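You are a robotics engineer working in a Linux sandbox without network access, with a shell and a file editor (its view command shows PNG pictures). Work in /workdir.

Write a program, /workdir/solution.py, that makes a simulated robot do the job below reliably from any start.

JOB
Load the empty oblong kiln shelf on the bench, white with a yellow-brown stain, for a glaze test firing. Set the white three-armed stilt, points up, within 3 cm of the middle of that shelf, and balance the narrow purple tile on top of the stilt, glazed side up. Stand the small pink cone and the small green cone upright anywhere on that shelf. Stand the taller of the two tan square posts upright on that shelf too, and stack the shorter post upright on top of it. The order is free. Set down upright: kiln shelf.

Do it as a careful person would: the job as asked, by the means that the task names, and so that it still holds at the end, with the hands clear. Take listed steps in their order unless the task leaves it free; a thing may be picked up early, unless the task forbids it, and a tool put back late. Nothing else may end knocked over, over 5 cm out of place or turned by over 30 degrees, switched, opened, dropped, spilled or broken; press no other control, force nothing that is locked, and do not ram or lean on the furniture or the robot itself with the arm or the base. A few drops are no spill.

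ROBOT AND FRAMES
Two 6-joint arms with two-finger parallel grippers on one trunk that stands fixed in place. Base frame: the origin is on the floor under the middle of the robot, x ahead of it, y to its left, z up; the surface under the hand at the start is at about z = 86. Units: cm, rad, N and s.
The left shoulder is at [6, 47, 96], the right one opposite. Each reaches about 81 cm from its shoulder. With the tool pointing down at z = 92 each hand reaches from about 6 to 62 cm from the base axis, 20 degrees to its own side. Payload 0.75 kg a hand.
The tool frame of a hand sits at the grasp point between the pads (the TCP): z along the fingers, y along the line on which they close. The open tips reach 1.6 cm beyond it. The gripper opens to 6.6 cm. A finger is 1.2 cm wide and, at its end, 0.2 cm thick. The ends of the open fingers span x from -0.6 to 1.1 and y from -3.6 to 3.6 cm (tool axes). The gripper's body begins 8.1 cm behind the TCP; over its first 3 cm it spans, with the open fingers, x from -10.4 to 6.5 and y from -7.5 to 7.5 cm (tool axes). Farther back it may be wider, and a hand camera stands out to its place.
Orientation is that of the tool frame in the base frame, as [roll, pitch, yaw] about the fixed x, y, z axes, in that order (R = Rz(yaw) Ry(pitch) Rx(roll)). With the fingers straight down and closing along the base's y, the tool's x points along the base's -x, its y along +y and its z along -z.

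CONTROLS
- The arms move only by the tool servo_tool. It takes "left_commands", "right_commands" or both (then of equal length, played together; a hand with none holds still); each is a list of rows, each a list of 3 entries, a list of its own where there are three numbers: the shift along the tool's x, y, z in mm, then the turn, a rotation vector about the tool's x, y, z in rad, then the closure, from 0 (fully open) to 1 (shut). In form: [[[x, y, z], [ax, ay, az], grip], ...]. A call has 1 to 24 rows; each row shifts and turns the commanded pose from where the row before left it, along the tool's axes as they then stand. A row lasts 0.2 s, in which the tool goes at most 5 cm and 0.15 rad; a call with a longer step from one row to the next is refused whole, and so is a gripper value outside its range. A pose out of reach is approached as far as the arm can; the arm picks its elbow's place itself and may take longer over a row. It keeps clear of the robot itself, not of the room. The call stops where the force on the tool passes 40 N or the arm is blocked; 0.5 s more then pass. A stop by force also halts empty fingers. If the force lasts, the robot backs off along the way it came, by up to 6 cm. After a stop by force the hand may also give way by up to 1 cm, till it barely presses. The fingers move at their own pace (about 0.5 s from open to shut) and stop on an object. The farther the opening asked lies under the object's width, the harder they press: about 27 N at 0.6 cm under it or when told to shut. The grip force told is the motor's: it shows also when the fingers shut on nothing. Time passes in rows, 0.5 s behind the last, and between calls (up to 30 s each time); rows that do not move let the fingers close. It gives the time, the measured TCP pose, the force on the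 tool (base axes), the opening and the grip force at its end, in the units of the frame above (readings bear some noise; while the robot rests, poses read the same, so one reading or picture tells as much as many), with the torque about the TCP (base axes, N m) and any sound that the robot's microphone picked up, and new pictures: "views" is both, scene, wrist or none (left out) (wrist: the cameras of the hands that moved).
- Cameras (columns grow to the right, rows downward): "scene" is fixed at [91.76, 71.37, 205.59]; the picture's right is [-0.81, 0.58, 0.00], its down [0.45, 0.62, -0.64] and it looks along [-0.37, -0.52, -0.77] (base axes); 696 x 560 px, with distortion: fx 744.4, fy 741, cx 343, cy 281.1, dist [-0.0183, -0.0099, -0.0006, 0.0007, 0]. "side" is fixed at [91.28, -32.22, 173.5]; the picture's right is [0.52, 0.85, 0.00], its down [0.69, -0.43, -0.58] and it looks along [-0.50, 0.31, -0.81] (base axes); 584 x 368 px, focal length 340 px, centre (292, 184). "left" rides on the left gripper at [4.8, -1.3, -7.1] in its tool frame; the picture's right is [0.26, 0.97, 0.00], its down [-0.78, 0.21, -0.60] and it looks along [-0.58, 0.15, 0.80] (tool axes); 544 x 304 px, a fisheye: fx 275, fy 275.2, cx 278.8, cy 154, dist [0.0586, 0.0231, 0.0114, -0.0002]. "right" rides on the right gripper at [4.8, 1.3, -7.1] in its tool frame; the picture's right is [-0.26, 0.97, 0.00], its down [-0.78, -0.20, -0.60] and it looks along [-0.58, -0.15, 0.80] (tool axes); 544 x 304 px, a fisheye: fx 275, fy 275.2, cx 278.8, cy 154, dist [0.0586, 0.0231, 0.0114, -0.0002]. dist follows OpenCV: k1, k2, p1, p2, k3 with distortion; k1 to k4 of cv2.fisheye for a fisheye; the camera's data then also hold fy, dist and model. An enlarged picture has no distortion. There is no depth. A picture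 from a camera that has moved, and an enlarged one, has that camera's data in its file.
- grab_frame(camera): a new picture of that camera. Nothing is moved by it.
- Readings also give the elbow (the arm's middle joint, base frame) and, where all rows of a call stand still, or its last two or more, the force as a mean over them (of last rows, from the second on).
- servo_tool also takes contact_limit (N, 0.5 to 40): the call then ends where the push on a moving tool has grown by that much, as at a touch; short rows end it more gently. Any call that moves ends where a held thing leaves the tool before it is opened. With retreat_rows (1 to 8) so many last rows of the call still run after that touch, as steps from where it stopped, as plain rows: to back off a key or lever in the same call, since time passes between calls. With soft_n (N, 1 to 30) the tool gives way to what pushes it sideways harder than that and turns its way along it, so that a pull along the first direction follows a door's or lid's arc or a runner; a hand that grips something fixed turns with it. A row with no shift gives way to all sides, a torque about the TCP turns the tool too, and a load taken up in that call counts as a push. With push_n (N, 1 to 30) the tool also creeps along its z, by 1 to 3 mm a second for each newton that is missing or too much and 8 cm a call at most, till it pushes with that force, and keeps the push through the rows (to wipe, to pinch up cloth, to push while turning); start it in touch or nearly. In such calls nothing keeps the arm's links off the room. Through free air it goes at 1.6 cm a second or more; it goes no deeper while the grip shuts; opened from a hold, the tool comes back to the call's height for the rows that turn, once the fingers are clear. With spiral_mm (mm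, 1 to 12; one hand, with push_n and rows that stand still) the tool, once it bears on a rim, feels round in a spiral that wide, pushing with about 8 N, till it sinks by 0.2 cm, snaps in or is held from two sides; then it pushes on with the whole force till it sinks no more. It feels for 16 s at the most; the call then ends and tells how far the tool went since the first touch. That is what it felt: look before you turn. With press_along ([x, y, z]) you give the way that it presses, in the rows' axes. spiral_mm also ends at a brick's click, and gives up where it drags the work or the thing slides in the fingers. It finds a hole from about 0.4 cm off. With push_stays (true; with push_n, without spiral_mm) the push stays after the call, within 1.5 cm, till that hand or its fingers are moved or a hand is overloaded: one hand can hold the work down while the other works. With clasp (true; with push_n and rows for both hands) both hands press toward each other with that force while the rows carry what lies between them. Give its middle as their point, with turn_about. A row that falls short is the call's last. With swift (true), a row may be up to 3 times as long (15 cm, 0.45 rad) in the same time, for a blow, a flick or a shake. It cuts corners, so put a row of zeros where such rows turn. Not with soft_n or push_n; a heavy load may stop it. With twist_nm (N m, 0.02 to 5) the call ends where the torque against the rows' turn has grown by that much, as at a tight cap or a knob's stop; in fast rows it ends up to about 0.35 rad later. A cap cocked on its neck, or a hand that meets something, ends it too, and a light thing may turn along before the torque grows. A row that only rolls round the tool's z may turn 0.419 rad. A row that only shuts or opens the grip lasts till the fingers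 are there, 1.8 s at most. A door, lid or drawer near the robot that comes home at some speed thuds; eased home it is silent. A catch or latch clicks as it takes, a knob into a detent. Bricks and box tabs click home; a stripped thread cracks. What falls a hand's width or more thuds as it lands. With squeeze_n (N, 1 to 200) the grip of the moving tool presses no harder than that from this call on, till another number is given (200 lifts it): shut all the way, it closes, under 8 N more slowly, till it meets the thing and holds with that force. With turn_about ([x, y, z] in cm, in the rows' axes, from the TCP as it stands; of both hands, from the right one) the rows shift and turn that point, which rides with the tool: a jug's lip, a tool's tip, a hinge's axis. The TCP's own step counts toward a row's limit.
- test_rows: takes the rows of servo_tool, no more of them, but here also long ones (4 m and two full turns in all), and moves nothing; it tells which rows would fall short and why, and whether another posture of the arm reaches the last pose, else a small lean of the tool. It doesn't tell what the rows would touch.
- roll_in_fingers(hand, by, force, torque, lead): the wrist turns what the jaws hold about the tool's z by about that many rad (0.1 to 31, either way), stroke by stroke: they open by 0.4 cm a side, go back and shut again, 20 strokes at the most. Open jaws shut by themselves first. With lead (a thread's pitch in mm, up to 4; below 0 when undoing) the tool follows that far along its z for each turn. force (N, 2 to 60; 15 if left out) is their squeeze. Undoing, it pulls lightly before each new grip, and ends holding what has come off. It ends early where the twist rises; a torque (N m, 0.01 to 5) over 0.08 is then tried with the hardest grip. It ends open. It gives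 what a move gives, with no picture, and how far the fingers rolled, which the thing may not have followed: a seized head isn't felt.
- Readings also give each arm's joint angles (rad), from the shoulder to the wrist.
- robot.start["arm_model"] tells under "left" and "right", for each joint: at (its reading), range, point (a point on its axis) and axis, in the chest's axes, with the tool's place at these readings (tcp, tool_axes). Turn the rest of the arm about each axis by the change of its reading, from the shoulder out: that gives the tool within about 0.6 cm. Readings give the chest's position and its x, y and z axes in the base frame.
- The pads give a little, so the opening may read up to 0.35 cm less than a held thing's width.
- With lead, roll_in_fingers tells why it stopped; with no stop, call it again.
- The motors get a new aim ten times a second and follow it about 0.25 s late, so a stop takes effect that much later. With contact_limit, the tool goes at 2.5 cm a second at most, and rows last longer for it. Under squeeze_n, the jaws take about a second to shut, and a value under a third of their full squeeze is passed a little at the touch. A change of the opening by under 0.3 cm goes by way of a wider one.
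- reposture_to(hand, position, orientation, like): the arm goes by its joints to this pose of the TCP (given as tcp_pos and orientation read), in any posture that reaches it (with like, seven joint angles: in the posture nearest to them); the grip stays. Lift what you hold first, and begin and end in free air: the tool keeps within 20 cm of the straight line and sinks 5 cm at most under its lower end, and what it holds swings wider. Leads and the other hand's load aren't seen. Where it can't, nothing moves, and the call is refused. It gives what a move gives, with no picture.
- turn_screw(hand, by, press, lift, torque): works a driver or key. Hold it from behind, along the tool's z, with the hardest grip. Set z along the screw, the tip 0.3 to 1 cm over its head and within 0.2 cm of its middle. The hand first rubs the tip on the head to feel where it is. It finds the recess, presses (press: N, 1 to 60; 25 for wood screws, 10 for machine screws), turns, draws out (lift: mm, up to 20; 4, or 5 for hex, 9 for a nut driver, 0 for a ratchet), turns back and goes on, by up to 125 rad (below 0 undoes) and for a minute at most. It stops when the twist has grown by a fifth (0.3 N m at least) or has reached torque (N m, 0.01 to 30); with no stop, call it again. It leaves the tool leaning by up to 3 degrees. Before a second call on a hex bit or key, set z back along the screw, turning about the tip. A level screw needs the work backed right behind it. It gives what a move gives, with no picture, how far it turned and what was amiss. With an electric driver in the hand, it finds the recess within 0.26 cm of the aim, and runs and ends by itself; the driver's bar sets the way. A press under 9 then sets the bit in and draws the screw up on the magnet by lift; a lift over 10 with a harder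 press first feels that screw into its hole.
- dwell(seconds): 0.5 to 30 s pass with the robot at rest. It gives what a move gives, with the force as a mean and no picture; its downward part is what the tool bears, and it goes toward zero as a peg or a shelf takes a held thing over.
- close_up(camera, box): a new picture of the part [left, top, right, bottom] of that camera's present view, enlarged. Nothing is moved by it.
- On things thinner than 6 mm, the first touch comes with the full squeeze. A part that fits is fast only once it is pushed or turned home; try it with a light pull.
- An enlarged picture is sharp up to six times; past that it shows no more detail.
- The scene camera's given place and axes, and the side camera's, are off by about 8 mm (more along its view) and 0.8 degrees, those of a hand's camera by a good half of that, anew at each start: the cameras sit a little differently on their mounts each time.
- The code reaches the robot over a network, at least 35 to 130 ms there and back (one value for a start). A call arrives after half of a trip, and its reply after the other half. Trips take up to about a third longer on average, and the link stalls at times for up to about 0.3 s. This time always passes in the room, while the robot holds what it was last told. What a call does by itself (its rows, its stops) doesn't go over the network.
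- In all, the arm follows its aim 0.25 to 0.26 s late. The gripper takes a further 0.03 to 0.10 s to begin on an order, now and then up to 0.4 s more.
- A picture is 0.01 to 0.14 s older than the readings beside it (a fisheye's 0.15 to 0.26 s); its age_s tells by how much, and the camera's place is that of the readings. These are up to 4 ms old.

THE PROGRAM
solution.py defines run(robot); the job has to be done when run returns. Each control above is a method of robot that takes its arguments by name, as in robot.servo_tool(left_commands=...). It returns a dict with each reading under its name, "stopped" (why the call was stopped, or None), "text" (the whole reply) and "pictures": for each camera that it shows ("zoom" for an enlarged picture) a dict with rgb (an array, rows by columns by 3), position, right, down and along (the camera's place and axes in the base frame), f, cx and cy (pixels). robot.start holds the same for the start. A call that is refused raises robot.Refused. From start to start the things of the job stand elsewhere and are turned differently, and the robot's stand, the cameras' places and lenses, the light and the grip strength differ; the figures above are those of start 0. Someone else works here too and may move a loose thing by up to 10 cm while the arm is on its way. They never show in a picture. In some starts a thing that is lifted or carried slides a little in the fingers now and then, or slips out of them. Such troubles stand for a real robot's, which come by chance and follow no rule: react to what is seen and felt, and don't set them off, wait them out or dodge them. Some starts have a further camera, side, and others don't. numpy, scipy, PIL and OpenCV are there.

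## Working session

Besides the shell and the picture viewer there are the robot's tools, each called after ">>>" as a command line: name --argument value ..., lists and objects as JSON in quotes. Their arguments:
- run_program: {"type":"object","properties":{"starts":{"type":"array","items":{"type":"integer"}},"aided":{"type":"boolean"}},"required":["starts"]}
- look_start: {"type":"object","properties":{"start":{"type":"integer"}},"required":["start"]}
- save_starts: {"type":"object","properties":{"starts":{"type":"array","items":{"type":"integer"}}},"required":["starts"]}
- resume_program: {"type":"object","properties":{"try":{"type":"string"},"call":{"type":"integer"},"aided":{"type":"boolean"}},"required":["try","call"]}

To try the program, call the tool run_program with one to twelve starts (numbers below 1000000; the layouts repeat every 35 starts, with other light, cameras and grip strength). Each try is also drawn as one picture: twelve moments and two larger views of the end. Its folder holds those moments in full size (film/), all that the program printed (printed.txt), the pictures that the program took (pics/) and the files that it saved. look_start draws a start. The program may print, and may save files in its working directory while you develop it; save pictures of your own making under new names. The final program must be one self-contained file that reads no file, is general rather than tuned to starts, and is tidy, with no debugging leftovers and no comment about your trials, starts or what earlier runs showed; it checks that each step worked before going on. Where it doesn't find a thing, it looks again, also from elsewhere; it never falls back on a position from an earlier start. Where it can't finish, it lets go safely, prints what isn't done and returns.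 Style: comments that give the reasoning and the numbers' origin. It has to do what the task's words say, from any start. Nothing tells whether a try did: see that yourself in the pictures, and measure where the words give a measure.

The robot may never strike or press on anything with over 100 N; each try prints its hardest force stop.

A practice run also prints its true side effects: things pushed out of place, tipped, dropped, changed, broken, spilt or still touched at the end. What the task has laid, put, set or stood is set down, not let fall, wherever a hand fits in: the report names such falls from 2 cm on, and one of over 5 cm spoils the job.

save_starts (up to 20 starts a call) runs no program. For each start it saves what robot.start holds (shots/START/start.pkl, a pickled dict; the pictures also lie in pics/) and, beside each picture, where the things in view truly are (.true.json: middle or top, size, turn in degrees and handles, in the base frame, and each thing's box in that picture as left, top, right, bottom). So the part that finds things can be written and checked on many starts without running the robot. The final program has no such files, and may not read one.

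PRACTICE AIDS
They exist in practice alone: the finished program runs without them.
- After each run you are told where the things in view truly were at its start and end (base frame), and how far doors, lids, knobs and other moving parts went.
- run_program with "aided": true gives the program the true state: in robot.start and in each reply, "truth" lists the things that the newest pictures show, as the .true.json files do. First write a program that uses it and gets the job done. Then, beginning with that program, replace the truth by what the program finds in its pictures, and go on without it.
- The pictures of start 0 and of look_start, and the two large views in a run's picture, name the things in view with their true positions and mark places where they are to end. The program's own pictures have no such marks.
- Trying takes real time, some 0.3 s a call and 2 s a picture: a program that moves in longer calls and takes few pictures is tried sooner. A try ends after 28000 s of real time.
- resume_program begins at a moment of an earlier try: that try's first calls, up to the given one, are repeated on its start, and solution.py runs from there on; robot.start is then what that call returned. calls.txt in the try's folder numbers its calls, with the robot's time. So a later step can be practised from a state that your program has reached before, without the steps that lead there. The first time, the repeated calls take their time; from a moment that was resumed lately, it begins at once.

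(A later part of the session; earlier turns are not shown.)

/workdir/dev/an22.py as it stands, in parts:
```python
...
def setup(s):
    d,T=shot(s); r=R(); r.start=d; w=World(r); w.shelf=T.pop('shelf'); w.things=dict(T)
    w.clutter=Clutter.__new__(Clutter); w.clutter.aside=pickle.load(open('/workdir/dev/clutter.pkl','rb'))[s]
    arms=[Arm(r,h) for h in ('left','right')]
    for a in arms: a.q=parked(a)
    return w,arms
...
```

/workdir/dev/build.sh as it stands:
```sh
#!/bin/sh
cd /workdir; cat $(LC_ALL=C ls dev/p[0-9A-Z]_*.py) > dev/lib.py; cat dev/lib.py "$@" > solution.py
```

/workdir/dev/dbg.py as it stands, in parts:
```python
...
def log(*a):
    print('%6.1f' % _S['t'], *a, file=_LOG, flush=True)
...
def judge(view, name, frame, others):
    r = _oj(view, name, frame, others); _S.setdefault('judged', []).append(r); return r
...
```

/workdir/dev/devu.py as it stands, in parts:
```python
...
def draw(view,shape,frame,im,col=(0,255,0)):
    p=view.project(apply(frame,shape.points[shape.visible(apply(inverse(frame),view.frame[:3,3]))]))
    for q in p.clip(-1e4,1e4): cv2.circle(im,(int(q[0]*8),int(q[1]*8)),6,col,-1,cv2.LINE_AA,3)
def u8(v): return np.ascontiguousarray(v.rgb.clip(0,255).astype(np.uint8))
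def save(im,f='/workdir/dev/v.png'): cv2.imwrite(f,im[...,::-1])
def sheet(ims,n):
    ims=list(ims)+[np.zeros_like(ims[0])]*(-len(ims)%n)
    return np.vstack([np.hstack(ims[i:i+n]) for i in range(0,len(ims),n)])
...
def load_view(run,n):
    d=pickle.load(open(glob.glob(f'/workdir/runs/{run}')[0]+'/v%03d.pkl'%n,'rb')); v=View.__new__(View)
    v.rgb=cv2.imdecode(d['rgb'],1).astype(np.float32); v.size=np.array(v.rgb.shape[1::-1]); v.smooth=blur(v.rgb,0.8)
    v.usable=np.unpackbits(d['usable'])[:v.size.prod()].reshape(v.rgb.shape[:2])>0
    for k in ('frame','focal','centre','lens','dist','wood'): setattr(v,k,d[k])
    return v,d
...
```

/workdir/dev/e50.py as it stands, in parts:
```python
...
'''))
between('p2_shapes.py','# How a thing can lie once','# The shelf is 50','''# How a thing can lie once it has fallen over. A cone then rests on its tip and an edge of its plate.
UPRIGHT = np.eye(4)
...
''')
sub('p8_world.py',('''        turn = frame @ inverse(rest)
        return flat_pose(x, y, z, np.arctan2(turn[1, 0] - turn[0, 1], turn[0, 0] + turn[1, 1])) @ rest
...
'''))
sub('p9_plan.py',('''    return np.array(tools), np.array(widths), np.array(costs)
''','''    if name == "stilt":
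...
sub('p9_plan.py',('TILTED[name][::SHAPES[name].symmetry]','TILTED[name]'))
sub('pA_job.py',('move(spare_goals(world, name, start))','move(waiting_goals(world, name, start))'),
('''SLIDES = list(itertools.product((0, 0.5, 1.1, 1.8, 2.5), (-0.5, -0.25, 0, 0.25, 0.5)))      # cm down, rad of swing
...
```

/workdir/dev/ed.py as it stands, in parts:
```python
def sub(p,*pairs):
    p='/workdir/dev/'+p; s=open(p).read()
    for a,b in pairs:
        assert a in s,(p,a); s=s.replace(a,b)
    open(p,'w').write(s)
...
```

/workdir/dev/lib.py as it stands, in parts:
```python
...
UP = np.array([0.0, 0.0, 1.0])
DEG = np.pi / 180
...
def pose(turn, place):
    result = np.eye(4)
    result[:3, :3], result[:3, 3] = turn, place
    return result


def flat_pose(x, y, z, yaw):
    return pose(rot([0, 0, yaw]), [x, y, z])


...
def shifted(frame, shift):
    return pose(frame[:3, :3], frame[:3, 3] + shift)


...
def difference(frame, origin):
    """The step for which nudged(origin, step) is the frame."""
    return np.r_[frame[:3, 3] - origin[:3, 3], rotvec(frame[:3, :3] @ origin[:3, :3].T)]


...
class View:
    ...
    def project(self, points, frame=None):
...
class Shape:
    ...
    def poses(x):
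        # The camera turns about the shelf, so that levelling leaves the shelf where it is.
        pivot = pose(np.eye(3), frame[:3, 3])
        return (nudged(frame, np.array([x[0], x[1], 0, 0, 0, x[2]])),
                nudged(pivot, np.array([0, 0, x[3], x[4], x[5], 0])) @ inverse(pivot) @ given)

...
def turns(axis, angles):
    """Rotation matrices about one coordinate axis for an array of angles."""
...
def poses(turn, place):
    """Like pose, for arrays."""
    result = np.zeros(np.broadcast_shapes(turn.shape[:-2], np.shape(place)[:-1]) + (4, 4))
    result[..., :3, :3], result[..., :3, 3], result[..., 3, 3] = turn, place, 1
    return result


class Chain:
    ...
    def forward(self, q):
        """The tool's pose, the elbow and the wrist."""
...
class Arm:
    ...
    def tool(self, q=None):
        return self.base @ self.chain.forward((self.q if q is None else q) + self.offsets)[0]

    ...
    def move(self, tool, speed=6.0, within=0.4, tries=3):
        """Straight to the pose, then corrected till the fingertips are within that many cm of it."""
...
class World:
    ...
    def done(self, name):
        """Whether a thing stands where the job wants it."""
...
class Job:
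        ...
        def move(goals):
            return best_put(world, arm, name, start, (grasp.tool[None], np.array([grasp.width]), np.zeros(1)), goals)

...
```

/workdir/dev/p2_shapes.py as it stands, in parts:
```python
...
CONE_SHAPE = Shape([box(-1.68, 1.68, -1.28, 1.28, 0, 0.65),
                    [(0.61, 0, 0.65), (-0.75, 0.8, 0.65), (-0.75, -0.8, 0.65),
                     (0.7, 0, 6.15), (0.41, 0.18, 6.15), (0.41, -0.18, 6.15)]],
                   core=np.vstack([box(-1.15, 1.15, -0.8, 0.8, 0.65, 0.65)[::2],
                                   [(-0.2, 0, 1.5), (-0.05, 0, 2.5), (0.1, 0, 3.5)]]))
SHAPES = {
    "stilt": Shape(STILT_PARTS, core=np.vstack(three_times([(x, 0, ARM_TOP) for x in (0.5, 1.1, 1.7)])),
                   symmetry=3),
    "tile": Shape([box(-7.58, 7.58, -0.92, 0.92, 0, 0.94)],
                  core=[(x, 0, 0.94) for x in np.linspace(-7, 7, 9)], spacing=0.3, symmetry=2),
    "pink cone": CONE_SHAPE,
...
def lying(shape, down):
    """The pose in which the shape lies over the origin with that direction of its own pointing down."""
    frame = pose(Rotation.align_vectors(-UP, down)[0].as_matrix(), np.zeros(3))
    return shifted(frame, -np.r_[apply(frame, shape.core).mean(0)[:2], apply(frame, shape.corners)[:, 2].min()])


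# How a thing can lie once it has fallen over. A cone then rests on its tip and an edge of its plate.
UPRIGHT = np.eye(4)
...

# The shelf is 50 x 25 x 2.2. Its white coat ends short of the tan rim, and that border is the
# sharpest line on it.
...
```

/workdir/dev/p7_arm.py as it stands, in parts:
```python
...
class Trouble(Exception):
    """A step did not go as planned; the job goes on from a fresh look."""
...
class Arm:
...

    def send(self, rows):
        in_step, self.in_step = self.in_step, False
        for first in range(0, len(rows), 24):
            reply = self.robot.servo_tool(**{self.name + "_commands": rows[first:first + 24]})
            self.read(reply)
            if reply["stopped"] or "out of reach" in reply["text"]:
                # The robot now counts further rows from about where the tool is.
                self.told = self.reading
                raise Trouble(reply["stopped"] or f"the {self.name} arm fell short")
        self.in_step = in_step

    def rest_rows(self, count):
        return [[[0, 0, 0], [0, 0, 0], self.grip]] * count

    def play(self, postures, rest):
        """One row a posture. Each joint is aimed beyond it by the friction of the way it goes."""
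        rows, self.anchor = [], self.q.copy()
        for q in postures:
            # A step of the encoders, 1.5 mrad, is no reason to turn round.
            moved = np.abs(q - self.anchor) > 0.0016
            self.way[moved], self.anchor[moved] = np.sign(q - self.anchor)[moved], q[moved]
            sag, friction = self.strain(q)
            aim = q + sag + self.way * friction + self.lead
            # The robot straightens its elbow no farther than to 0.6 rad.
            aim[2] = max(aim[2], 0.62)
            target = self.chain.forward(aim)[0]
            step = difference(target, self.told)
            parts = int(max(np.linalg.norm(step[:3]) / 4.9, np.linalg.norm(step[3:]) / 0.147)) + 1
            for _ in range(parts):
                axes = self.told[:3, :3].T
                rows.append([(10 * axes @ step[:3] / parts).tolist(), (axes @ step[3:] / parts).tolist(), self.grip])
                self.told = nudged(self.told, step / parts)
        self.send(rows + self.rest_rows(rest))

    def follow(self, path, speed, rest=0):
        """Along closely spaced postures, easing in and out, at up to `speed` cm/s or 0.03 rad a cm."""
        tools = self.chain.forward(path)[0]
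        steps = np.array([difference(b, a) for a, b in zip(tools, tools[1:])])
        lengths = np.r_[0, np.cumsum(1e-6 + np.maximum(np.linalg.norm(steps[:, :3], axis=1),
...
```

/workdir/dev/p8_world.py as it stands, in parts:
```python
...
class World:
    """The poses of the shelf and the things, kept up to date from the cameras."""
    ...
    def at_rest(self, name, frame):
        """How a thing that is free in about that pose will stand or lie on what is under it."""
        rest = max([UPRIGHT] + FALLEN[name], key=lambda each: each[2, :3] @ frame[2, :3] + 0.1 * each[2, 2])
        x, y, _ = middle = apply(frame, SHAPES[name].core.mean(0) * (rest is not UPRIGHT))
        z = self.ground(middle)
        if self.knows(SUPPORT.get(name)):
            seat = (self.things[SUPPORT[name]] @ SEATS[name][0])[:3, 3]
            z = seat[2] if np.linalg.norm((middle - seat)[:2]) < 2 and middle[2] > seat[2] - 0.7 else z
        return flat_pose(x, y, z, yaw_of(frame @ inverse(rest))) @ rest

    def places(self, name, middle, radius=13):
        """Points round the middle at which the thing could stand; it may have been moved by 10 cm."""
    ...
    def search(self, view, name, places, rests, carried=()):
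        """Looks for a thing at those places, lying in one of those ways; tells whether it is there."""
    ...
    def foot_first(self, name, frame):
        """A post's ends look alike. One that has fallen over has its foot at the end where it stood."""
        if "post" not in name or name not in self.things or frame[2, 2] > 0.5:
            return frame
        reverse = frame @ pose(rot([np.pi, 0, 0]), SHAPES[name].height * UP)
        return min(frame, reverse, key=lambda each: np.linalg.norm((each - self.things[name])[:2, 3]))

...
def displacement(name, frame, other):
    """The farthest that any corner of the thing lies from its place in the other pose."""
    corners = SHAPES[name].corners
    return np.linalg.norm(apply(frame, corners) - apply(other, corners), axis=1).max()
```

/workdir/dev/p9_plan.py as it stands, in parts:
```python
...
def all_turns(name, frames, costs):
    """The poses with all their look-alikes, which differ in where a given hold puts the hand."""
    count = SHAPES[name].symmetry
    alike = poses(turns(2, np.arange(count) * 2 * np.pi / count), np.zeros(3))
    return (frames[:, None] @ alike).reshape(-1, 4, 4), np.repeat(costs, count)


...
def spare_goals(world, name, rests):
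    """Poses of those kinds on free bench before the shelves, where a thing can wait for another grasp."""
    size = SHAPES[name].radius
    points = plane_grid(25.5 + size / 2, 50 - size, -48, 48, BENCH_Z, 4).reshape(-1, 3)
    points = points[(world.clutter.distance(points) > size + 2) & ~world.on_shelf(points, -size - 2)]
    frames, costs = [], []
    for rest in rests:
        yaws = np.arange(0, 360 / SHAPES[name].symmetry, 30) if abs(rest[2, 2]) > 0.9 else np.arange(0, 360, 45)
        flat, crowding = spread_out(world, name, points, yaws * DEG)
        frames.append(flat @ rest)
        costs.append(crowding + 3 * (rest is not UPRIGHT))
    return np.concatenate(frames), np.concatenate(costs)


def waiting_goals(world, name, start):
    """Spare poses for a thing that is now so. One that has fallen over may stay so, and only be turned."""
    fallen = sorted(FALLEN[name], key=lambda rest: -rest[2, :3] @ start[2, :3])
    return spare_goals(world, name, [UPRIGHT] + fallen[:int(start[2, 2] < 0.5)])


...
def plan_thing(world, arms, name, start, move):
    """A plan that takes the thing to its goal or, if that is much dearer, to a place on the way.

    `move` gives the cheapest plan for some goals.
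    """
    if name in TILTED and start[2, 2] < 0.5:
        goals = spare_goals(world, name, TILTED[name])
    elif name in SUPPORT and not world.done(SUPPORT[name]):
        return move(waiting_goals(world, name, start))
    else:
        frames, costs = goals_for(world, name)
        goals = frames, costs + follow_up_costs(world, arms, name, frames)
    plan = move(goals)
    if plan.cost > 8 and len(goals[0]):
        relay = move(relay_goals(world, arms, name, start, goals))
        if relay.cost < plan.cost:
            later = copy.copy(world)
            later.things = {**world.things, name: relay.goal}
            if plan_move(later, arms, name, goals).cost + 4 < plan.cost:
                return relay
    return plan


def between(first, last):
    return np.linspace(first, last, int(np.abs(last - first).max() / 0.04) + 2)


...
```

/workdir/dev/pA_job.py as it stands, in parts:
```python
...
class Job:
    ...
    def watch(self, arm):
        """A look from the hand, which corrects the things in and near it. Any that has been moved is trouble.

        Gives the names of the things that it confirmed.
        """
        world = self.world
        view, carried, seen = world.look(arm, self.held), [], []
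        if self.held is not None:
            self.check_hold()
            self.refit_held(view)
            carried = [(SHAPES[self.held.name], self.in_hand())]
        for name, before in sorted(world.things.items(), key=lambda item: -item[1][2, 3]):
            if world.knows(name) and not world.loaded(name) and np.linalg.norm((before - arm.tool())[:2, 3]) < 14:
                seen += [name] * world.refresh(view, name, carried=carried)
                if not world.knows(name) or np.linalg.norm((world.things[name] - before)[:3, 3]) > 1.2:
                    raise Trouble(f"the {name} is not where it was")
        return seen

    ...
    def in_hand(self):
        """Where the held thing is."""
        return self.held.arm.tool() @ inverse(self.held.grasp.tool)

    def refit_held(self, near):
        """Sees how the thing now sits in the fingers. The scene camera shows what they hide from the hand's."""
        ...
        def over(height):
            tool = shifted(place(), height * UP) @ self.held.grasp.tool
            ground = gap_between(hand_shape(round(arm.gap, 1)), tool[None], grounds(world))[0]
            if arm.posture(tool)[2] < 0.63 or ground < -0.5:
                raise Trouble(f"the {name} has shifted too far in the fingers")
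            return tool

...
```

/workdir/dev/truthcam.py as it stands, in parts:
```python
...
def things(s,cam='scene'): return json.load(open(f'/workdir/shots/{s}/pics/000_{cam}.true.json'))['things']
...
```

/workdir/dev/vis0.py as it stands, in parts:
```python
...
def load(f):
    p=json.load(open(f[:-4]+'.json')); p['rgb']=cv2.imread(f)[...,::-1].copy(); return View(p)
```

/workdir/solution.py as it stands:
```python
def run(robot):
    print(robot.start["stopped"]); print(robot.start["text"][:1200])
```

```bash
cd /workdir; cat > dev/e51.py <<'EOF'
from ed import *
between('p2_shapes.py','# How a thing can lie once','# The shelf is 50','''def fallen(frame):
    """Whether a thing let go in that pose stays down: the stilt and the cones tip at 60 to 75 degrees."""
    return frame[2, 2] < 0.4


# How a thing can lie once it has fallen over. A cone rests on its tip and an edge of its plate, and
# the stilt on its three points, on two arms' ends, or on those and their points.
UPRIGHT = np.eye(4)
FALLEN_CONE = [lying(CONE_SHAPE, down) for down in ((1, 0, 0.18), (-1, 0, 0.38), (0, 1, 0.2), (0, -1, 0.2))]
FALLEN = {"stilt": [lying(SHAPES["stilt"], down) for down in (UP, (-1, 0, 0), (-1, 0, 0.45))], "tile": [],
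          "pink cone": FALLEN_CONE, "green cone": FALLEN_CONE,
          **{name: [lying(SHAPES[name], (1, 0, 0))] for name in ("tall post", "short post")}}
# The hand can't always turn a low thing all the way up again, but from these poses it rights itself:
# the stilt on two arms' ends at 35 or 62 degrees, a cone on an edge of its plate at 30.
TILTED_CONE = [lying(CONE_SHAPE, (0.58 * x, 0.58 * y, -1)) for x, y in ((1, 0), (-1, 0), (0, 1), (0, -1))]
TILTED = {"stilt": [lying(SHAPES["stilt"], (x, 0, -1)) for x in (-0.7, -1.88)],
          "pink cone": TILTED_CONE, "green cone": TILTED_CONE}


def look_alikes(name):
    """The turns about its own vertical after which a thing looks the same."""
    return np.array([flat_pose(0, 0, 0, yaw) for yaw in np.linspace(0, 2 * np.pi, SHAPES[name].symmetry, False)])


def nearest_rest(name, frame):
    """The way in which a thing comes to stand or lie if it is let go in that pose."""
    rests = [rest @ turn for rest in FALLEN[name] for turn in look_alikes(name)] if fallen(frame) else []
    return max(rests, key=lambda rest: rest[2, :3] @ frame[2, :3], default=UPRIGHT)


''')
sub('p8_world.py',('''max([UPRIGHT] + FALLEN[name], key=lambda each: each[2, :3] @ frame[2, :3] + 0.1 * each[2, 2])''','nearest_rest(name, frame)'),
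('or frame[2, 2] > 0.5:','or not fallen(frame):'))
sub('p9_plan.py',('''    count = SHAPES[name].symmetry
    alike = poses(turns(2, np.arange(count) * 2 * np.pi / count), np.zeros(3))
    return (frames[:, None] @ alike).reshape(-1, 4, 4), np.repeat(costs, count)
''','''    return (frames[:, None] @ look_alikes(name)).reshape(-1, 4, 4), np.repeat(costs, SHAPES[name].symmetry)
'''),('crowding + 3 * (rest is not UPRIGHT)','crowding + 3 * (1 - rest[2, 2])'),
('''    fallen = sorted(FALLEN[name], key=lambda rest: -rest[2, :3] @ start[2, :3])
    return spare_goals(world, name, [UPRIGHT] + fallen[:int(start[2, 2] < 0.5)])
''','''    return spare_goals(world, name, [UPRIGHT] + [nearest_rest(name, start)] * bool(fallen(start)))
'''),('''    if name in TILTED and start[2, 2] < 0.5:
        goals = spare_goals(world, name, TILTED[name])''','''    if name in TILTED and fallen(start):
        goals = spare_goals(world, name, TILTED[name])'''))
sub('p7_arm.py',('''        rows, self.anchor = [], self.q.copy()
        for q in postures:
''','''        # Told to pass a joint's end, or to straighten the elbow beyond 0.6 rad, the robot would stop short
        # without a word and count further rows from there.
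        low, high = self.chain.limits.T + [[0.04], [-0.04]]
        low[2] = 0.62
        rows, self.anchor, postures = [], self.q.copy(), np.clip(postures, low, high)
        for q in postures:
'''),('''            aim = q + sag + self.way * friction + self.lead
            # The robot straightens its elbow no farther than to 0.6 rad.
            aim[2] = max(aim[2], 0.62)
            target = self.chain.forward(aim)[0]
''','''            target = self.chain.forward(np.clip(q + sag + self.way * friction + self.lead, low, high))[0]
'''),('''        self.send(rows + self.rest_rows(rest))
''','''        self.send(rows + self.rest_rows(rest))
        # Friction and sag leave the tool up to 1.5 cm and 2 degrees off.
        off = difference(self.reading, self.chain.forward(postures[-1])[0])
        if np.linalg.norm(off[:3]) > 3 or np.linalg.norm(off[3:]) > 4 * DEG:
            self.lose_step(f"the {self.name} arm is not where it was sent")
'''),('''    def send(self, rows):
''','''    def lose_step(self, why):
        """After a stop, the robot counts further rows from about where the tool is."""
        self.told, self.in_step = self.reading, False
        raise Trouble(why)

    def send(self, rows):
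'''),('''                # The robot now counts further rows from about where the tool is.
                self.told = self.reading
                raise Trouble(reply["stopped"] or f"the {self.name} arm fell short")
''','''                self.lose_step(reply["stopped"] or f"the {self.name} arm fell short")
'''))
sub('pA_job.py',('''            self.refit_held(view)
            carried = [(SHAPES[self.held.name], self.in_hand())]
''','''            before = self.in_hand()
            self.refit_held(view)
            if displacement(self.held.name, self.in_hand(), before) > 1.5:
                self.attempt = None
                raise Trouble(f"the {self.held.name} has shifted in the fingers")
            carried = [(SHAPES[self.held.name], self.in_hand())]
'''))
EOF
cd dev && python3 e51.py && cd .. && sh dev/build.sh dev/dbg.py && cd dev && cat > an43.py <<'EOF'
from an22 import *
w,arms=setup(2); E=[]
for f in glob.glob('/workdir/runs/01[4589]*/joints.pkl'):
    if '019_start1037' in f: continue
    for j in pickle.load(open(f,'rb')):
        g=j['goal'].copy(); g[2]=max(g[2],0.62); c=arms[j['arm']=='right'].chain
        d=difference(c.forward(j['q'])[0],c.forward(g)[0]); E.append((np.linalg.norm(d[:3]),np.linalg.norm(d[3:])/DEG))
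print(np.percentile(E,[50,90,99,99.9,100],axis=0).T)
EOF
python3 an43.py; cat > an41.py <<'EOF'
from devu import *
class R: pass
ims=[]
for run,ns in (('019_start1037',(14,16,17,18)),('019_start1074',(17,19,20,21))):
  for n in ns:
    v,d=load_view(run,n); w=World(R()); w.shelf=d['shelf']; w.things=dict(d['things']); w.lost={'stilt'}
    t=time.time(); ok=w.search(v,'stilt',w.places('stilt',w.things['stilt'][:3,3]),[UPRIGHT]+FALLEN['stilt'])
    f=w.things['stilt']; print(n,d['tag'],ok,f[:3,3],np.arccos(f[2,2])/DEG,judge(v,'stilt',f,[])[1:],'%.1fs'%(time.time()-t))
    im=u8(v); draw(v,SHAPES['stilt'],f,im); c=v.project(f[:3,3]).astype(int).clip(100,v.size-100); ims.append(cv2.resize(im[c[1]-100:c[1]+100,c[0]-100:c[0]+100],(300,300)))
save(sheet(ims,4))
EOF
OMP_NUM_THREADS=1 timeout 300 python3 an41.py
```

```text
[[0.19 0.35 0.68 1.33 2.38]
 [0.32 0.57 0.93 1.37 2.47]]
14 look False [ 43.3 -36.   88.3] 180.0 (0.2588733065678732, 0.5432098765432098) 4.9s
16 scene False [ 43.3 -36.   88.3] 180.0 (0.30929234990166093, 1.0) 1.5s
17 look True [ 43.28 -37.13  88.42] 114.22775272057133 (0.8973852686805882, 1.0) 2.8s
18 look True [ 43.25 -37.08  88.42] 114.22774763913138 (0.8595416101749918, 1.0) 2.4s
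17 scene True [36.8  17.41 88.18] 89.99999750789033 (0.8202289195873458, 1.0) 2.3s
19 look True [36.85 17.34 88.18] 89.9999990858476 (0.882134165457392, 1.0) 3.8s
20 look True [36.84 17.35 88.18] 89.99999533022876 (0.9224889109869499, 1.0) 3.0s
21 look True [36.9  17.27 88.18] 90.00000066406591 (0.8352237699609555, 1.0) 3.8s
```

View /workdir/dev/v.png

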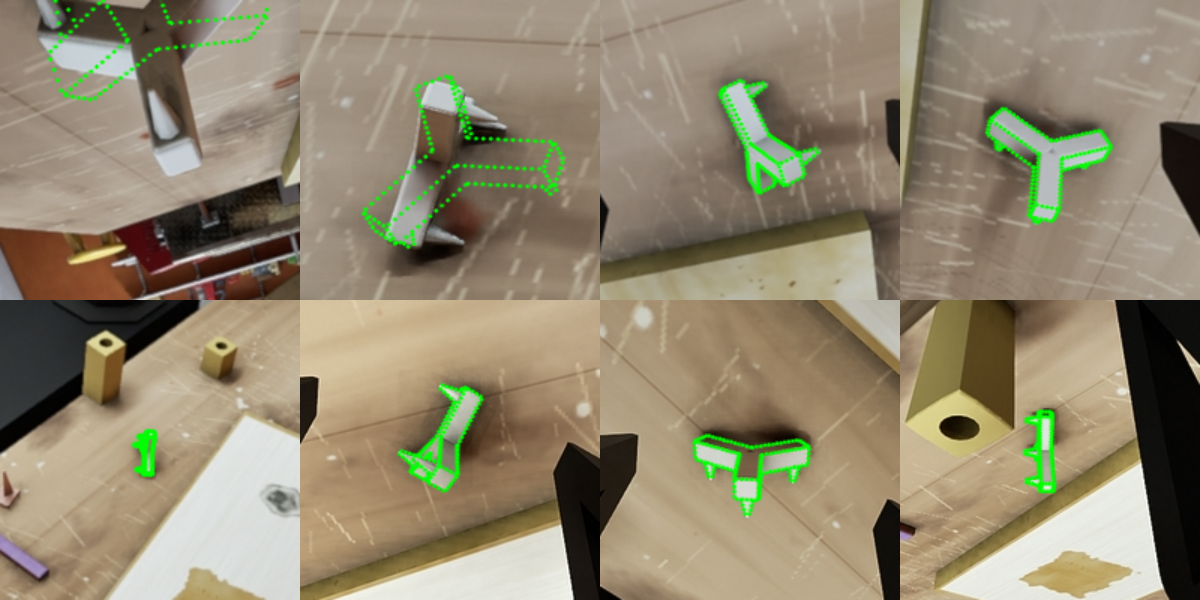

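```bash
cd /workdir; cat > dev/sab2.py <<'EOF'


# ======== practice only: loosens the grip once at the start of a carry, and stops after the tile ========
_LOOSEN = {'stilt', 'tile'}
_oca = Job.carry
def _ca(self):
    name, arm = self.held.name, self.held.arm
    if name in _LOOSEN:
        _LOOSEN.discard(name); arm.move(shifted(arm.tool(), (1.5 if name == 'stilt' else 0.5) * UP)); log('LOOSEN', name)
        for k in range(3):
            arm.robot.servo_tool(**{arm.name + '_commands': [[[0, 0, z], [0, 0, 0], 1.0] for z in (-3, 3) * 3]}, squeeze_n=1)
        arm.robot.servo_tool(**{arm.name + '_commands': arm.rest_rows(6)}, squeeze_n=200)
    _oca(self)
Job.carry = _ca
_onp = Job.next_plan
Job.next_plan = lambda self: None if self.world.done('tile') else _onp(self)
EOF
sh dev/build.sh dev/dbg.py dev/sab2.py
```

```text
(no output)
```

>>> run_program --starts '[1148,1185,1222,1259,1296]' --aided true

```text
start 1148: the program ran to its end; ended at 363 s after 188 calls; force stops 0; side effects: half shelf was pushed out of place; picture: runs/021_start1148/film.png
truly, at the start (base frame, cm): kiln stilt middle [26.4, -6.6, 87.2], turned -170.0 degrees; half kiln shelf top [63.7, -22.6, 88.2], turned -92.0 degrees; liner tile middle [30.4, -21.3, 86.5], turned -22.0 degrees; firing cone middle [31.6, -37.8, 87.1], turned -170.0 degrees; guard cone middle [44.5, -46.4, 87.1], turned -152.0 degrees; kiln post middle [40.4, 13.2, 91.1], turned -163.0 degrees; short kiln post middle [32.4, 15.3, 88.5], turned 178.0 degrees; firing cone tip middle [31.5, -37.8, 89.5], turned to 0.0 degrees (shut 0.0, open 95.0); guard cone tip middle [44.4, -46.5, 89.5], turned to 0.0 degrees (shut 0.0, open 95.0); kitchen scale tare button middle [54.4, 59.5, 87.9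], slid to -0.0 (shut 0.0, open 0.2); square tile middle [57.0, 47.0, 86.5], turned -96.0 degrees; half kiln shelf middle [63.7, -22.6, 87.1], turned -92.0 degrees
truly, at the end (base frame, cm): kiln stilt middle [71.9, -22.7, 89.4], turned 169.0 degrees; half kiln shelf top [72.3, -22.8, 88.2], turned -104.0 degrees; liner tile middle [72.7, -23.2, 89.9], turned 21.0 degrees; firing cone middle [31.6, -37.8, 87.1], turned -170.0 degrees; guard cone middle [44.5, -46.4, 87.1], turned -152.0 degrees; kiln post middle [40.4, 13.2, 91.1], turned -163.0 degrees; short kiln post middle [32.4, 15.3, 88.5], turned 178.0 degrees; guard cone tip middle [44.4, -46.5, 89.5], turned to 0.0 degrees (shut 0.0, open 95.0); firing cone tip middle [31.5, -37.8, 89.5], turned to 0.0 degrees (shut 0.0, open 95.0)
truly, parts that move: firing cone tip turns from 0 (shut) to 95 (open) degrees: 0 at the start, 0 to 0 on the way, 0 at the end; guard cone tip turns from 0 (shut) to 95 (open) degrees: 0 at the start, 0 to 0 on the way, 0 at the end; kitchen scale tare button slides from 0 (shut) to 2 (open) mm: -0 at the start, -0 to -0 on the way, -0 at the end
Looking again, as the stilt is not where it was.
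Looking again, as stopped in row 14 (right hand): the held thing left the tool; the commanded pose is now the measured one.
Looking again, as stopped in row 15 (right hand): the held thing left the tool; the commanded pose is now the measured one.
Not done: pink cone, green cone, tall post, short post.
sim 362 real 407 cpu 75 calls 188 pics 55

start 1185: the program ran to its end; ended at 234 s after 121 calls; force stops 0; side effects: none; picture: runs/021_start1185/film.png
truly, at the start (base frame, cm): kiln stilt middle [27.2, 5.2, 87.2], turned 168.0 degrees; half kiln shelf top [54.6, 11.4, 88.2], turned -76.0 degrees; liner tile middle [32.9, -5.0, 86.5], turned -90.0 degrees; firing cone middle [26.9, -10.5, 87.1], turned 157.0 degrees; guard cone middle [25.2, -31.6, 87.1], turned 108.0 degrees; kiln post middle [31.5, 22.3, 91.1], turned 148.0 degrees; short kiln post middle [26.1, 33.5, 88.5], turned 1.0 degrees; firing cone tip middle [26.8, -10.4, 89.5], turned to 0.0 degrees (shut 0.0, open 95.0); guard cone tip middle [25.2, -31.5, 89.5], turned to 0.0 degrees (shut 0.0, open 95.0); half kiln shelf middle [54.6, 11.4, 87.1], turned -76.0 degrees
truly, at the end (base frame, cm): kiln stilt middle [54.4, 11.9, 89.4], turned 121.0 degrees; half kiln shelf top [54.6, 11.4, 88.2], turned -76.0 degrees; liner tile middle [54.5, 11.0, 89.9], turned -29.0 degrees; firing cone middle [26.9, -10.5, 87.1], turned 157.0 degrees; guard cone middle [25.2, -31.6, 87.1], turned 108.0 degrees; kiln post middle [31.5, 22.3, 91.1], turned 148.0 degrees; short kiln post middle [26.1, 33.5, 88.5], turned 1.0 degrees
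truly, parts that move: firing cone tip turns from 0 (shut) to 95 (open) degrees: 0 at the start, 0 to 0 on the way, 0 at the end; guard cone tip turns from 0 (shut) to 95 (open) degrees: 0 at the start, 0 to 0 on the way, 0 at the end
Not done: pink cone, green cone, tall post, short post.
sim 234 real 278 cpu 50 calls 121 pics 36

start 1222: the program ran to its end; ended at 466 s after 245 calls; force stops 0; side effects: half shelf was pushed out of place; picture: runs/021_start1222/film.png
truly, at the start (base frame, cm): kiln stilt middle [32.3, 8.6, 87.2], turned -61.0 degrees; half kiln shelf top [64.9, 16.6, 88.2], turned 69.0 degrees; liner tile middle [32.4, -0.2, 86.5], turned -21.0 degrees; firing cone middle [25.9, -7.8, 87.1], turned -166.0 degrees; guard cone middle [38.8, -19.3, 87.1], turned 22.0 degrees; kiln post middle [31.2, 28.1, 91.1], turned -97.0 degrees; short kiln post middle [30.2, 35.5, 88.5], turned 138.0 degrees; firing cone tip middle [25.8, -7.8, 89.5], turned to 0.0 degrees (shut 0.0, open 95.0); guard cone tip middle [38.9, -19.3, 89.5], turned to 0.0 degrees (shut 0.0, open 95.0); half kiln shelf middle [64.9, 16.6, 87.1], turned 69.0 degrees
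truly, at the end (base frame, cm): kiln stilt middle [72.9, 15.4, 89.4], turned -91.0 degrees; half kiln shelf top [73.8, 15.9, 88.2], turned 83.0 degrees; liner tile middle [72.9, 15.1, 89.9], turned -5.0 degrees; firing cone middle [25.9, -7.8, 87.1], turned -166.0 degrees; guard cone middle [38.8, -19.3, 87.1], turned 22.0 degrees; kiln post middle [31.2, 28.1, 91.1], turned -97.0 degrees; short kiln post middle [30.2, 35.5, 88.5], turned 138.0 degrees
truly, parts that move: firing cone tip turns from 0 (shut) to 95 (open) degrees: 0 at the start, 0 to 0 on the way, 0 at the end; guard cone tip turns from 0 (shut) to 95 (open) degrees: 0 at the start, 0 to 0 on the way, 0 at the end
Looking again, as the stilt is not where it was.
Looking again, as the tile is not where it was.
Looking again, as stopped in row 11 (left hand): the held thing left the tool; the commanded pose is now the measured one.
Looking again, as stopped in row 15 (left hand): the held thing left the tool; the commanded pose is now the measured one.
Not done: pink cone, green cone, tall post, short post.
sim 465 real 527 cpu 91 calls 245 pics 74

start 1259: the program ran to its end; ended at 243 s after 122 calls; force stops 0; side effects: none; picture: runs/021_start1259/film.png
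truly, at the start (base frame, cm): kiln stilt middle [31.6, 7.0, 87.2], turned -109.0 degrees; half kiln shelf top [52.6, 7.4, 88.2], turned 87.0 degrees; liner tile middle [30.2, -6.1, 86.5], turned -110.0 degrees; firing cone middle [25.2, -24.0, 87.1], turned 66.0 degrees; guard cone middle [35.5, -24.8, 87.1], turned 121.0 degrees; kiln post middle [28.5, 19.0, 91.1], turned -124.0 degrees; short kiln post middle [29.1, 41.9, 88.5], turned -103.0 degrees; firing cone tip middle [25.3, -23.9, 89.5], turned to 0.0 degrees (shut 0.0, open 95.0); guard cone tip middle [35.5, -24.8, 89.5], turned to 0.0 degrees (shut 0.0, open 95.0); half kiln shelf middle [52.6, 7.4, 87.1], turned 87.0 degrees
truly, at the end (base frame, cm): kiln stilt middle [53.1, 7.5, 89.4], turned 30.0 degrees; half kiln shelf top [52.6, 7.4, 88.2], turned 87.0 degrees; liner tile middle [52.9, 7.5, 89.9], turned -59.0 degrees; firing cone middle [25.2, -24.0, 87.1], turned 66.0 degrees; guard cone middle [35.5, -24.8, 87.1], turned 121.0 degrees; kiln post middle [28.5, 19.0, 91.1], turned -124.0 degrees; short kiln post middle [29.1, 41.9, 88.5], turned -103.0 degrees
truly, parts that move: firing cone tip turns from 0 (shut) to 95 (open) degrees: 0 at the start, 0 to 0 on the way, 0 at the end; guard cone tip turns from 0 (shut) to 95 (open) degrees: 0 at the start, 0 to 0 on the way, 0 at the end
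Not done: pink cone, green cone, tall post, short post.
sim 243 real 262 cpu 47 calls 122 pics 35

start 1296: the program ran to its end; ended at 235 s after 124 calls; force stops 0; side effects: none; picture: runs/021_start1296/film.png
truly, at the start (base frame, cm): kiln stilt middle [29.1, 19.0, 87.2], turned 2.0 degrees; half kiln shelf top [53.3, 13.3, 88.2], turned -88.0 degrees; liner tile middle [27.0, -0.4, 86.5], turned 92.0 degrees; firing cone middle [28.7, -15.6, 87.1], turned 47.0 degrees; guard cone middle [35.7, -26.4, 87.1], turned -45.0 degrees; kiln post middle [32.1, 32.3, 91.1], turned -27.0 degrees; short kiln post middle [37.2, 43.0, 88.5], turned 96.0 degrees; firing cone tip middle [28.8, -15.5, 89.5], turned to 0.0 degrees (shut 0.0, open 95.0); guard cone tip middle [35.8, -26.5, 89.5], turned to 0.0 degrees (shut 0.0, open 95.0); half kiln shelf middle [53.3, 13.3, 87.1], turned -88.0 degrees
truly, at the end (base frame, cm): kiln stilt middle [53.2, 12.8, 89.4], turned -105.0 degrees; half kiln shelf top [53.3, 13.3, 88.2], turned -88.0 degrees; liner tile middle [53.1, 13.0, 89.9], turned 166.0 degrees; firing cone middle [28.7, -15.6, 87.1], turned 47.0 degrees; guard cone middle [35.7, -26.4, 87.1], turned -45.0 degrees; kiln post middle [32.1, 32.3, 91.1], turned -27.0 degrees; short kiln post middle [37.2, 43.0, 88.5], turned 96.0 degrees
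truly, parts that move: firing cone tip turns from 0 (shut) to 95 (open) degrees: 0 at the start, 0 to 0 on the way, 0 at the end; guard cone tip turns from 0 (shut) to 95 (open) degrees: 0 at the start, 0 to 0 on the way, 0 at the end
Not done: pink cone, green cone, tall post, short post.
sim 235 real 284 cpu 51 calls 124 pics 38
```

```bash
cd /workdir; for s in 1148 1222; do echo == $s; awk '/PLAN tile/{f=1} f' runs/021_start$s/log.txt | grep -v "look \|scene v\|check " | cut -c1-230 | head -44; done
```

```text
== 1148
 191.6 PLAN tile 4.4 1s right (30.49 -20.33 86.00 y157) -> (64.19 -22.35 89.37 y-150) lean 20 at [4.8  0.   0.36] c89
 194.3   gap 4.3 -> 4.3 c90
 201.8   move right [ 24.98 -18.21  91.86] first None miss [-0.15 -0.1   0.19] 1.2 deg calls 0 lead [ 0.  0.  0.  0. -0.  0.]
 205.5   move right [ 25.59 -18.46  88.14] first [-0.09  0.1   0.13] miss [-0.09  0.1   0.13] 0.5 deg calls 1 lead [ 0.  0.  0.  0. -0.  0.]
 213.3   move right [ 25.9  -18.59  86.36] first [-0.15  0.06  0.14] miss [ 0.05 -0.04  0.04] 0.1 deg calls 4 lead [ 5. -1. -3.  1.  2.  3.]
 214.7   gap 0 -> 1.81 c102
 217.0       TRUTH tile [ 30.4 -21.3  88.7] y-21.0 t0 foot 88.2
 217.0   move right [ 25.85 -18.55  88.63] first [0.03 0.09 0.14] miss [0.03 0.09 0.14] 0.3 deg calls 1 lead [ 3. -1. -2.  1.  1.  1.]
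 217.8    in hand 0.93/0.41 0.99/0.84 u 0.93/0.41 0.99/0.84 n4 [-0.  0. -0.] [0. 0. 0.] gap 1.81 (30.35 -20.42 88.22 y158)
 217.8  replan tile 2.5 0s right False -> (64.19 -22.35 89.37 y-150) lean 20 at [ 4.86 -0.02  0.33] c106
 221.0       TRUTH tile [ 30.4 -21.3  89.1] y-21.0 t0 foot 88.6
 221.0   move right [ 25.84 -18.6   89.03] first None miss [0.01 0.03 0.09] 0.3 deg calls 1 lead [ 3. -1. -2.  1.  1.  1.]
 221.0 LOOSEN tile
 222.8       TRUTH tile [ 30.3 -21.2  88.2] y-21.0 t13 foot 86.0
 232.5       TRUTH stilt [ 66.2 -22.3  89.4] y177.0 t0 foot 88.2
 232.5       TRUTH tile [ 47.4 -13.9  89.9] y5.0 t10 foot 88.0
 232.5       TRUTH shelf [ 66.6 -22.4  87.1] y-96.0 t0 foot 86.0
 235.8       TRUTH stilt [ 71.9 -22.7  89.4] y169.0 t0 foot 88.2
 235.8       TRUTH tile [ 56.  -16.3  86.5] y49.0 t0 foot 86.0
 235.8       TRUTH shelf [ 72.3 -22.8  87.1] y-104.0 t0 foot 86.0
 235.8   CALL 113 servo_tool stopped in row 14 (right hand): the held thing left the tool; the commanded pose is now the measured one | stopped in row 14 (right hand): the held thing left the tool; the commanded pose is now the me
 235.8 TROUBLE stopped in row 14 (right hand): the held thing left the tool; the commanded pose is now the measured one c113
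 237.0 TROUBLE the tile has slipped out c114
 238.4   gap 1.6 -> 1.61 c115
 246.8   move right [ 56.65 -23.21  99.41] first [ 0.16  0.04 -2.05] miss [ 0.13  0.04 -1.71] 1.8 deg calls 5 lead [0. 0. 0. 0. 0. 0.]
 247.7   sync right c121 [  0. -24.  -7.  -2.  -1.   1.]
 255.1    search tile False 0.0s
 255.1    search tile False 0.5s
 255.1    search tile (55.99 -15.57 86.00 y49) 0.9s
 255.1 PLAN tile 5.2 0s right (55.99 -15.57 86.00 y49) -> (72.72 -22.76 89.37 y18) lean 35 at [-4.8   0.    0.48] c126
 259.8   gap 4.3 -> 4.31 c127
 267.8   move right [ 51.74 -20.5   91.98] first None miss [ 0.11 -0.08  0.05] 0.2 deg calls 0 lead [0. 0. 0. 0. 0. 0.]
 271.6   move right [ 52.52 -19.6   88.19] first [ 0.19 -0.05  0.03] miss [ 0.19 -0.05  0.03] 0.3 deg calls 1 lead [0. 0. 0. 0. 0. 0.]
 275.7   move right [ 52.85 -19.19  86.48] first [0.1  0.01 0.02] miss [0.1  0.01 0.02] 0.3 deg calls 1 lead [0. 0. 0. 0. 0. 0.]
 277.2   gap 0 -> 1.78 c136
 279.4       TRUTH tile [ 55.9 -16.5  88.6] y49.0 t0 foot 88.0
 279.4   move right [ 52.75 -19.19  88.75] first [0.02 0.07 0.14] miss [0.02 0.07 0.14] 0.2 deg calls 1 lead [0. 0. 0. 0. 0. 0.]
 280.2    in hand 0.96/0.38 1.00/0.86 u 0.27/0.38 0.80/0.84 n4 [ 0.19  0.08 -0.09] [-1.55  0.34  1.42] gap 1.78 (55.87 -15.72 88.20 y49 t2.1)
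 280.2  replan tile 2.9 0s right False -> (72.72 -22.76 89.37 y18) lean 35 at [-4.67 -0.    0.49] c140
 285.2       TRUTH tile [ 65.6 -20.7  88.7] y34.0 t0 foot 88.2
 285.2   CALL 141 servo_tool stopped in row 15 (right hand): the held thing left the tool; the commanded pose is now the measured one | stopped in row 15 (right hand): the held thing left the tool; the commanded pose is now the me
 285.2 TROUBLE stopped in row 15 (right hand): the held thing left the tool; the commanded pose is now the measured one c141
 286.4 TROUBLE the tile has slipped out c142
 288.2   gap 1.6 -> 1.62 c143
== 1222
 221.8 PLAN tile 4.5 0s left (32.45 0.85 86.00 y160) -> (63.98 17.57 89.37 y166) lean 28 at [4.8  0.   0.43] c110
 224.5   gap 4.3 -> 4.3 c111
 233.4   move left [26.72  3.04 91.93] first None miss [ 0.23 -0.19  0.02] 0.4 deg calls 0 lead [ 0.  0. -0.  0.  0. -0.]
 236.9   move left [27.59  2.72 88.17] first [-0.06 -0.07  0.09] miss [-0.06 -0.07  0.09] 0.1 deg calls 1 lead [ 0.  0. -0.  0.  0. -0.]
 243.9   move left [28.01  2.54 86.43] first [-0.1  -0.12  0.17] miss [0.07 0.01 0.02] 0.1 deg calls 3 lead [ 2. -1.  0.  0.  2. -0.]
 245.2   gap 0 -> 1.8 c122
 247.4       TRUTH tile [32.5 -0.3 88.6] y-21.0 t0 foot 88.1
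 247.4   move left [27.94  2.53 88.7 ] first [-0.02 -0.02  0.23] miss [-0.02 -0.02  0.23] 0.2 deg calls 1 lead [ 1. -1.  0.  0.  1. -0.]
 248.1    in hand 0.96/0.40 1.00/0.88 u 0.71/0.41 0.93/0.89 n4 [-0.1  -0.07  0.08] [-0.83  0.05  0.1 ] gap 1.8 (32.54 0.73 88.20 y160)
 248.1  replan tile 2.5 0s left False -> (63.98 17.57 89.37 y166) lean 28 at [ 4.99 -0.03  0.43] c126
 250.8       TRUTH tile [32.5 -0.3 89. ] y-21.0 t0 foot 88.5
 250.8   move left [27.87  2.5  89.13] first None miss [-0.12 -0.05  0.19] 0.2 deg calls 1 lead [ 1. -1.  0.  0.  1. -0.]
 250.8 LOOSEN tile
 252.6       TRUTH tile [32.3 -0.3 88.2] y-21.0 t13 foot 86.0
 261.4       TRUTH stilt [67.8 15.6 89.4] y-98.0 t0 foot 88.2
 261.4       TRUTH tile [45.9  6.6 89. ] y-22.0 t19 foot 86.0
 261.4       TRUTH shelf [68.8 16.  87.1] y76.0 t0 foot 86.0
 264.2       TRUTH stilt [72.8 15.4 89.4] y-91.0 t0 foot 88.2
 264.2       TRUTH tile [53.5 11.8 86.5] y-44.0 t0 foot 86.0
 264.2       TRUTH shelf [73.8 15.9 87.1] y83.0 t0 foot 86.0
 264.2   CALL 133 servo_tool stopped in row 11 (left hand): the held thing left the tool; the commanded pose is now the measured one | stopped in row 11 (left hand): the held thing left the tool; the commanded pose is now the meas
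 264.2 TROUBLE stopped in row 11 (left hand): the held thing left the tool; the commanded pose is now the measured one c133
 265.4 TROUBLE the tile has slipped out c134
 266.6   gap 1.6 -> 1.6 c135
 274.6   move left [52.83 16.77 99.06] first [ 0.28  0.03 -2.39] miss [ 0.   -0.14 -2.41] 2.7 deg calls 5 lead [0. 0. 0. 0. 0. 0.]
 275.4   sync left c141 [  0. -23.  -8.   1.   1.  -1.]
 284.4    search tile (54.24 12.33 86.00 y137) 1.1s
 284.4 PLAN tile 6.0 0s left (54.24 12.33 86.00 y137) -> (41.33 8.00 86.00 y60) lean 20 at [1.2  0.   0.36] c148
 288.9   gap 4.3 -> 4.25 c149
 297.1   move left [52.52 13.95 91.86] first None miss [-0.03  0.17  0.08] 0.1 deg calls 0 lead [0. 0. 0. 0. 0. 0.]
 300.5   move left [53.   13.5  88.14] first [0.14 0.04 0.12] miss [0.14 0.04 0.12] 0.4 deg calls 1 lead [0. 0. 0. 0. 0. 0.]
 305.4   move left [52.74 13.76 86.36] first [-0.04 -0.11  0.06] miss [-0.04 -0.11  0.06] 0.2 deg calls 1 lead [0. 0. 0. 0. 0. 0.]
 306.7   gap 0 -> 1.82 c158
 308.9       TRUTH tile [53.6 11.9 88.8] y-43.0 t0 foot 88.3
 308.9   move left [52.78 13.87 88.6 ] first [-0.11 -0.14  0.06] miss [-0.11 -0.14  0.06] 0.2 deg calls 1 lead [0. 0. 0. 0. 0. 0.]
 309.7    in hand 0.82/0.49 0.99/0.88 u 0.62/0.50 0.99/0.88 n56 [ 0.02  0.13 -0.13] [-1.68  0.22  0.92] gap 1.82 (53.63 13.12 88.41 y136 t2.0)
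 309.7  replan tile 5.8 0s left False -> (41.33 12.00 86.00 y60) lean 20 at [1.18 0.02 0.2 ] c162
 317.0       TRUTH tile [47.3 11.4 88.6] y-81.0 t1 foot 88.1
 321.3       TRUTH tile [41.1 10.8 88.7] y-120.0 t2 foot 88.1
 321.3   follow left 11.0 miss [0.07 0.   0.11] q [ 0.66  0.59  1.29  0.28  1.31 -1.51]
 322.1    in hand 0.81/0.49 0.95/0.42 u 0.81/0.49 0.95/0.42 n56 [ 0. -0.  0.] [0. 0. 0.] gap 1.82 (41.11 11.91 88.23 y60)
 322.1   move left [41.9  13.03 88.5 ] first None miss [0.21 0.09 0.07] 0.4 deg calls 0 lead [0. 0. 0. 0. 0. 0.]
 327.1       TRUTH tile [41.  11.  86.9] y-120.0 t2 foot 86.4
 327.1   move left [41.9  13.03 86.7 ] first [-0.03 -0.08  0.06] miss [-0.03 -0.08  0.06] 0.3 deg calls 1 lead [0. 0. 0. 0. 0. 0.]
```

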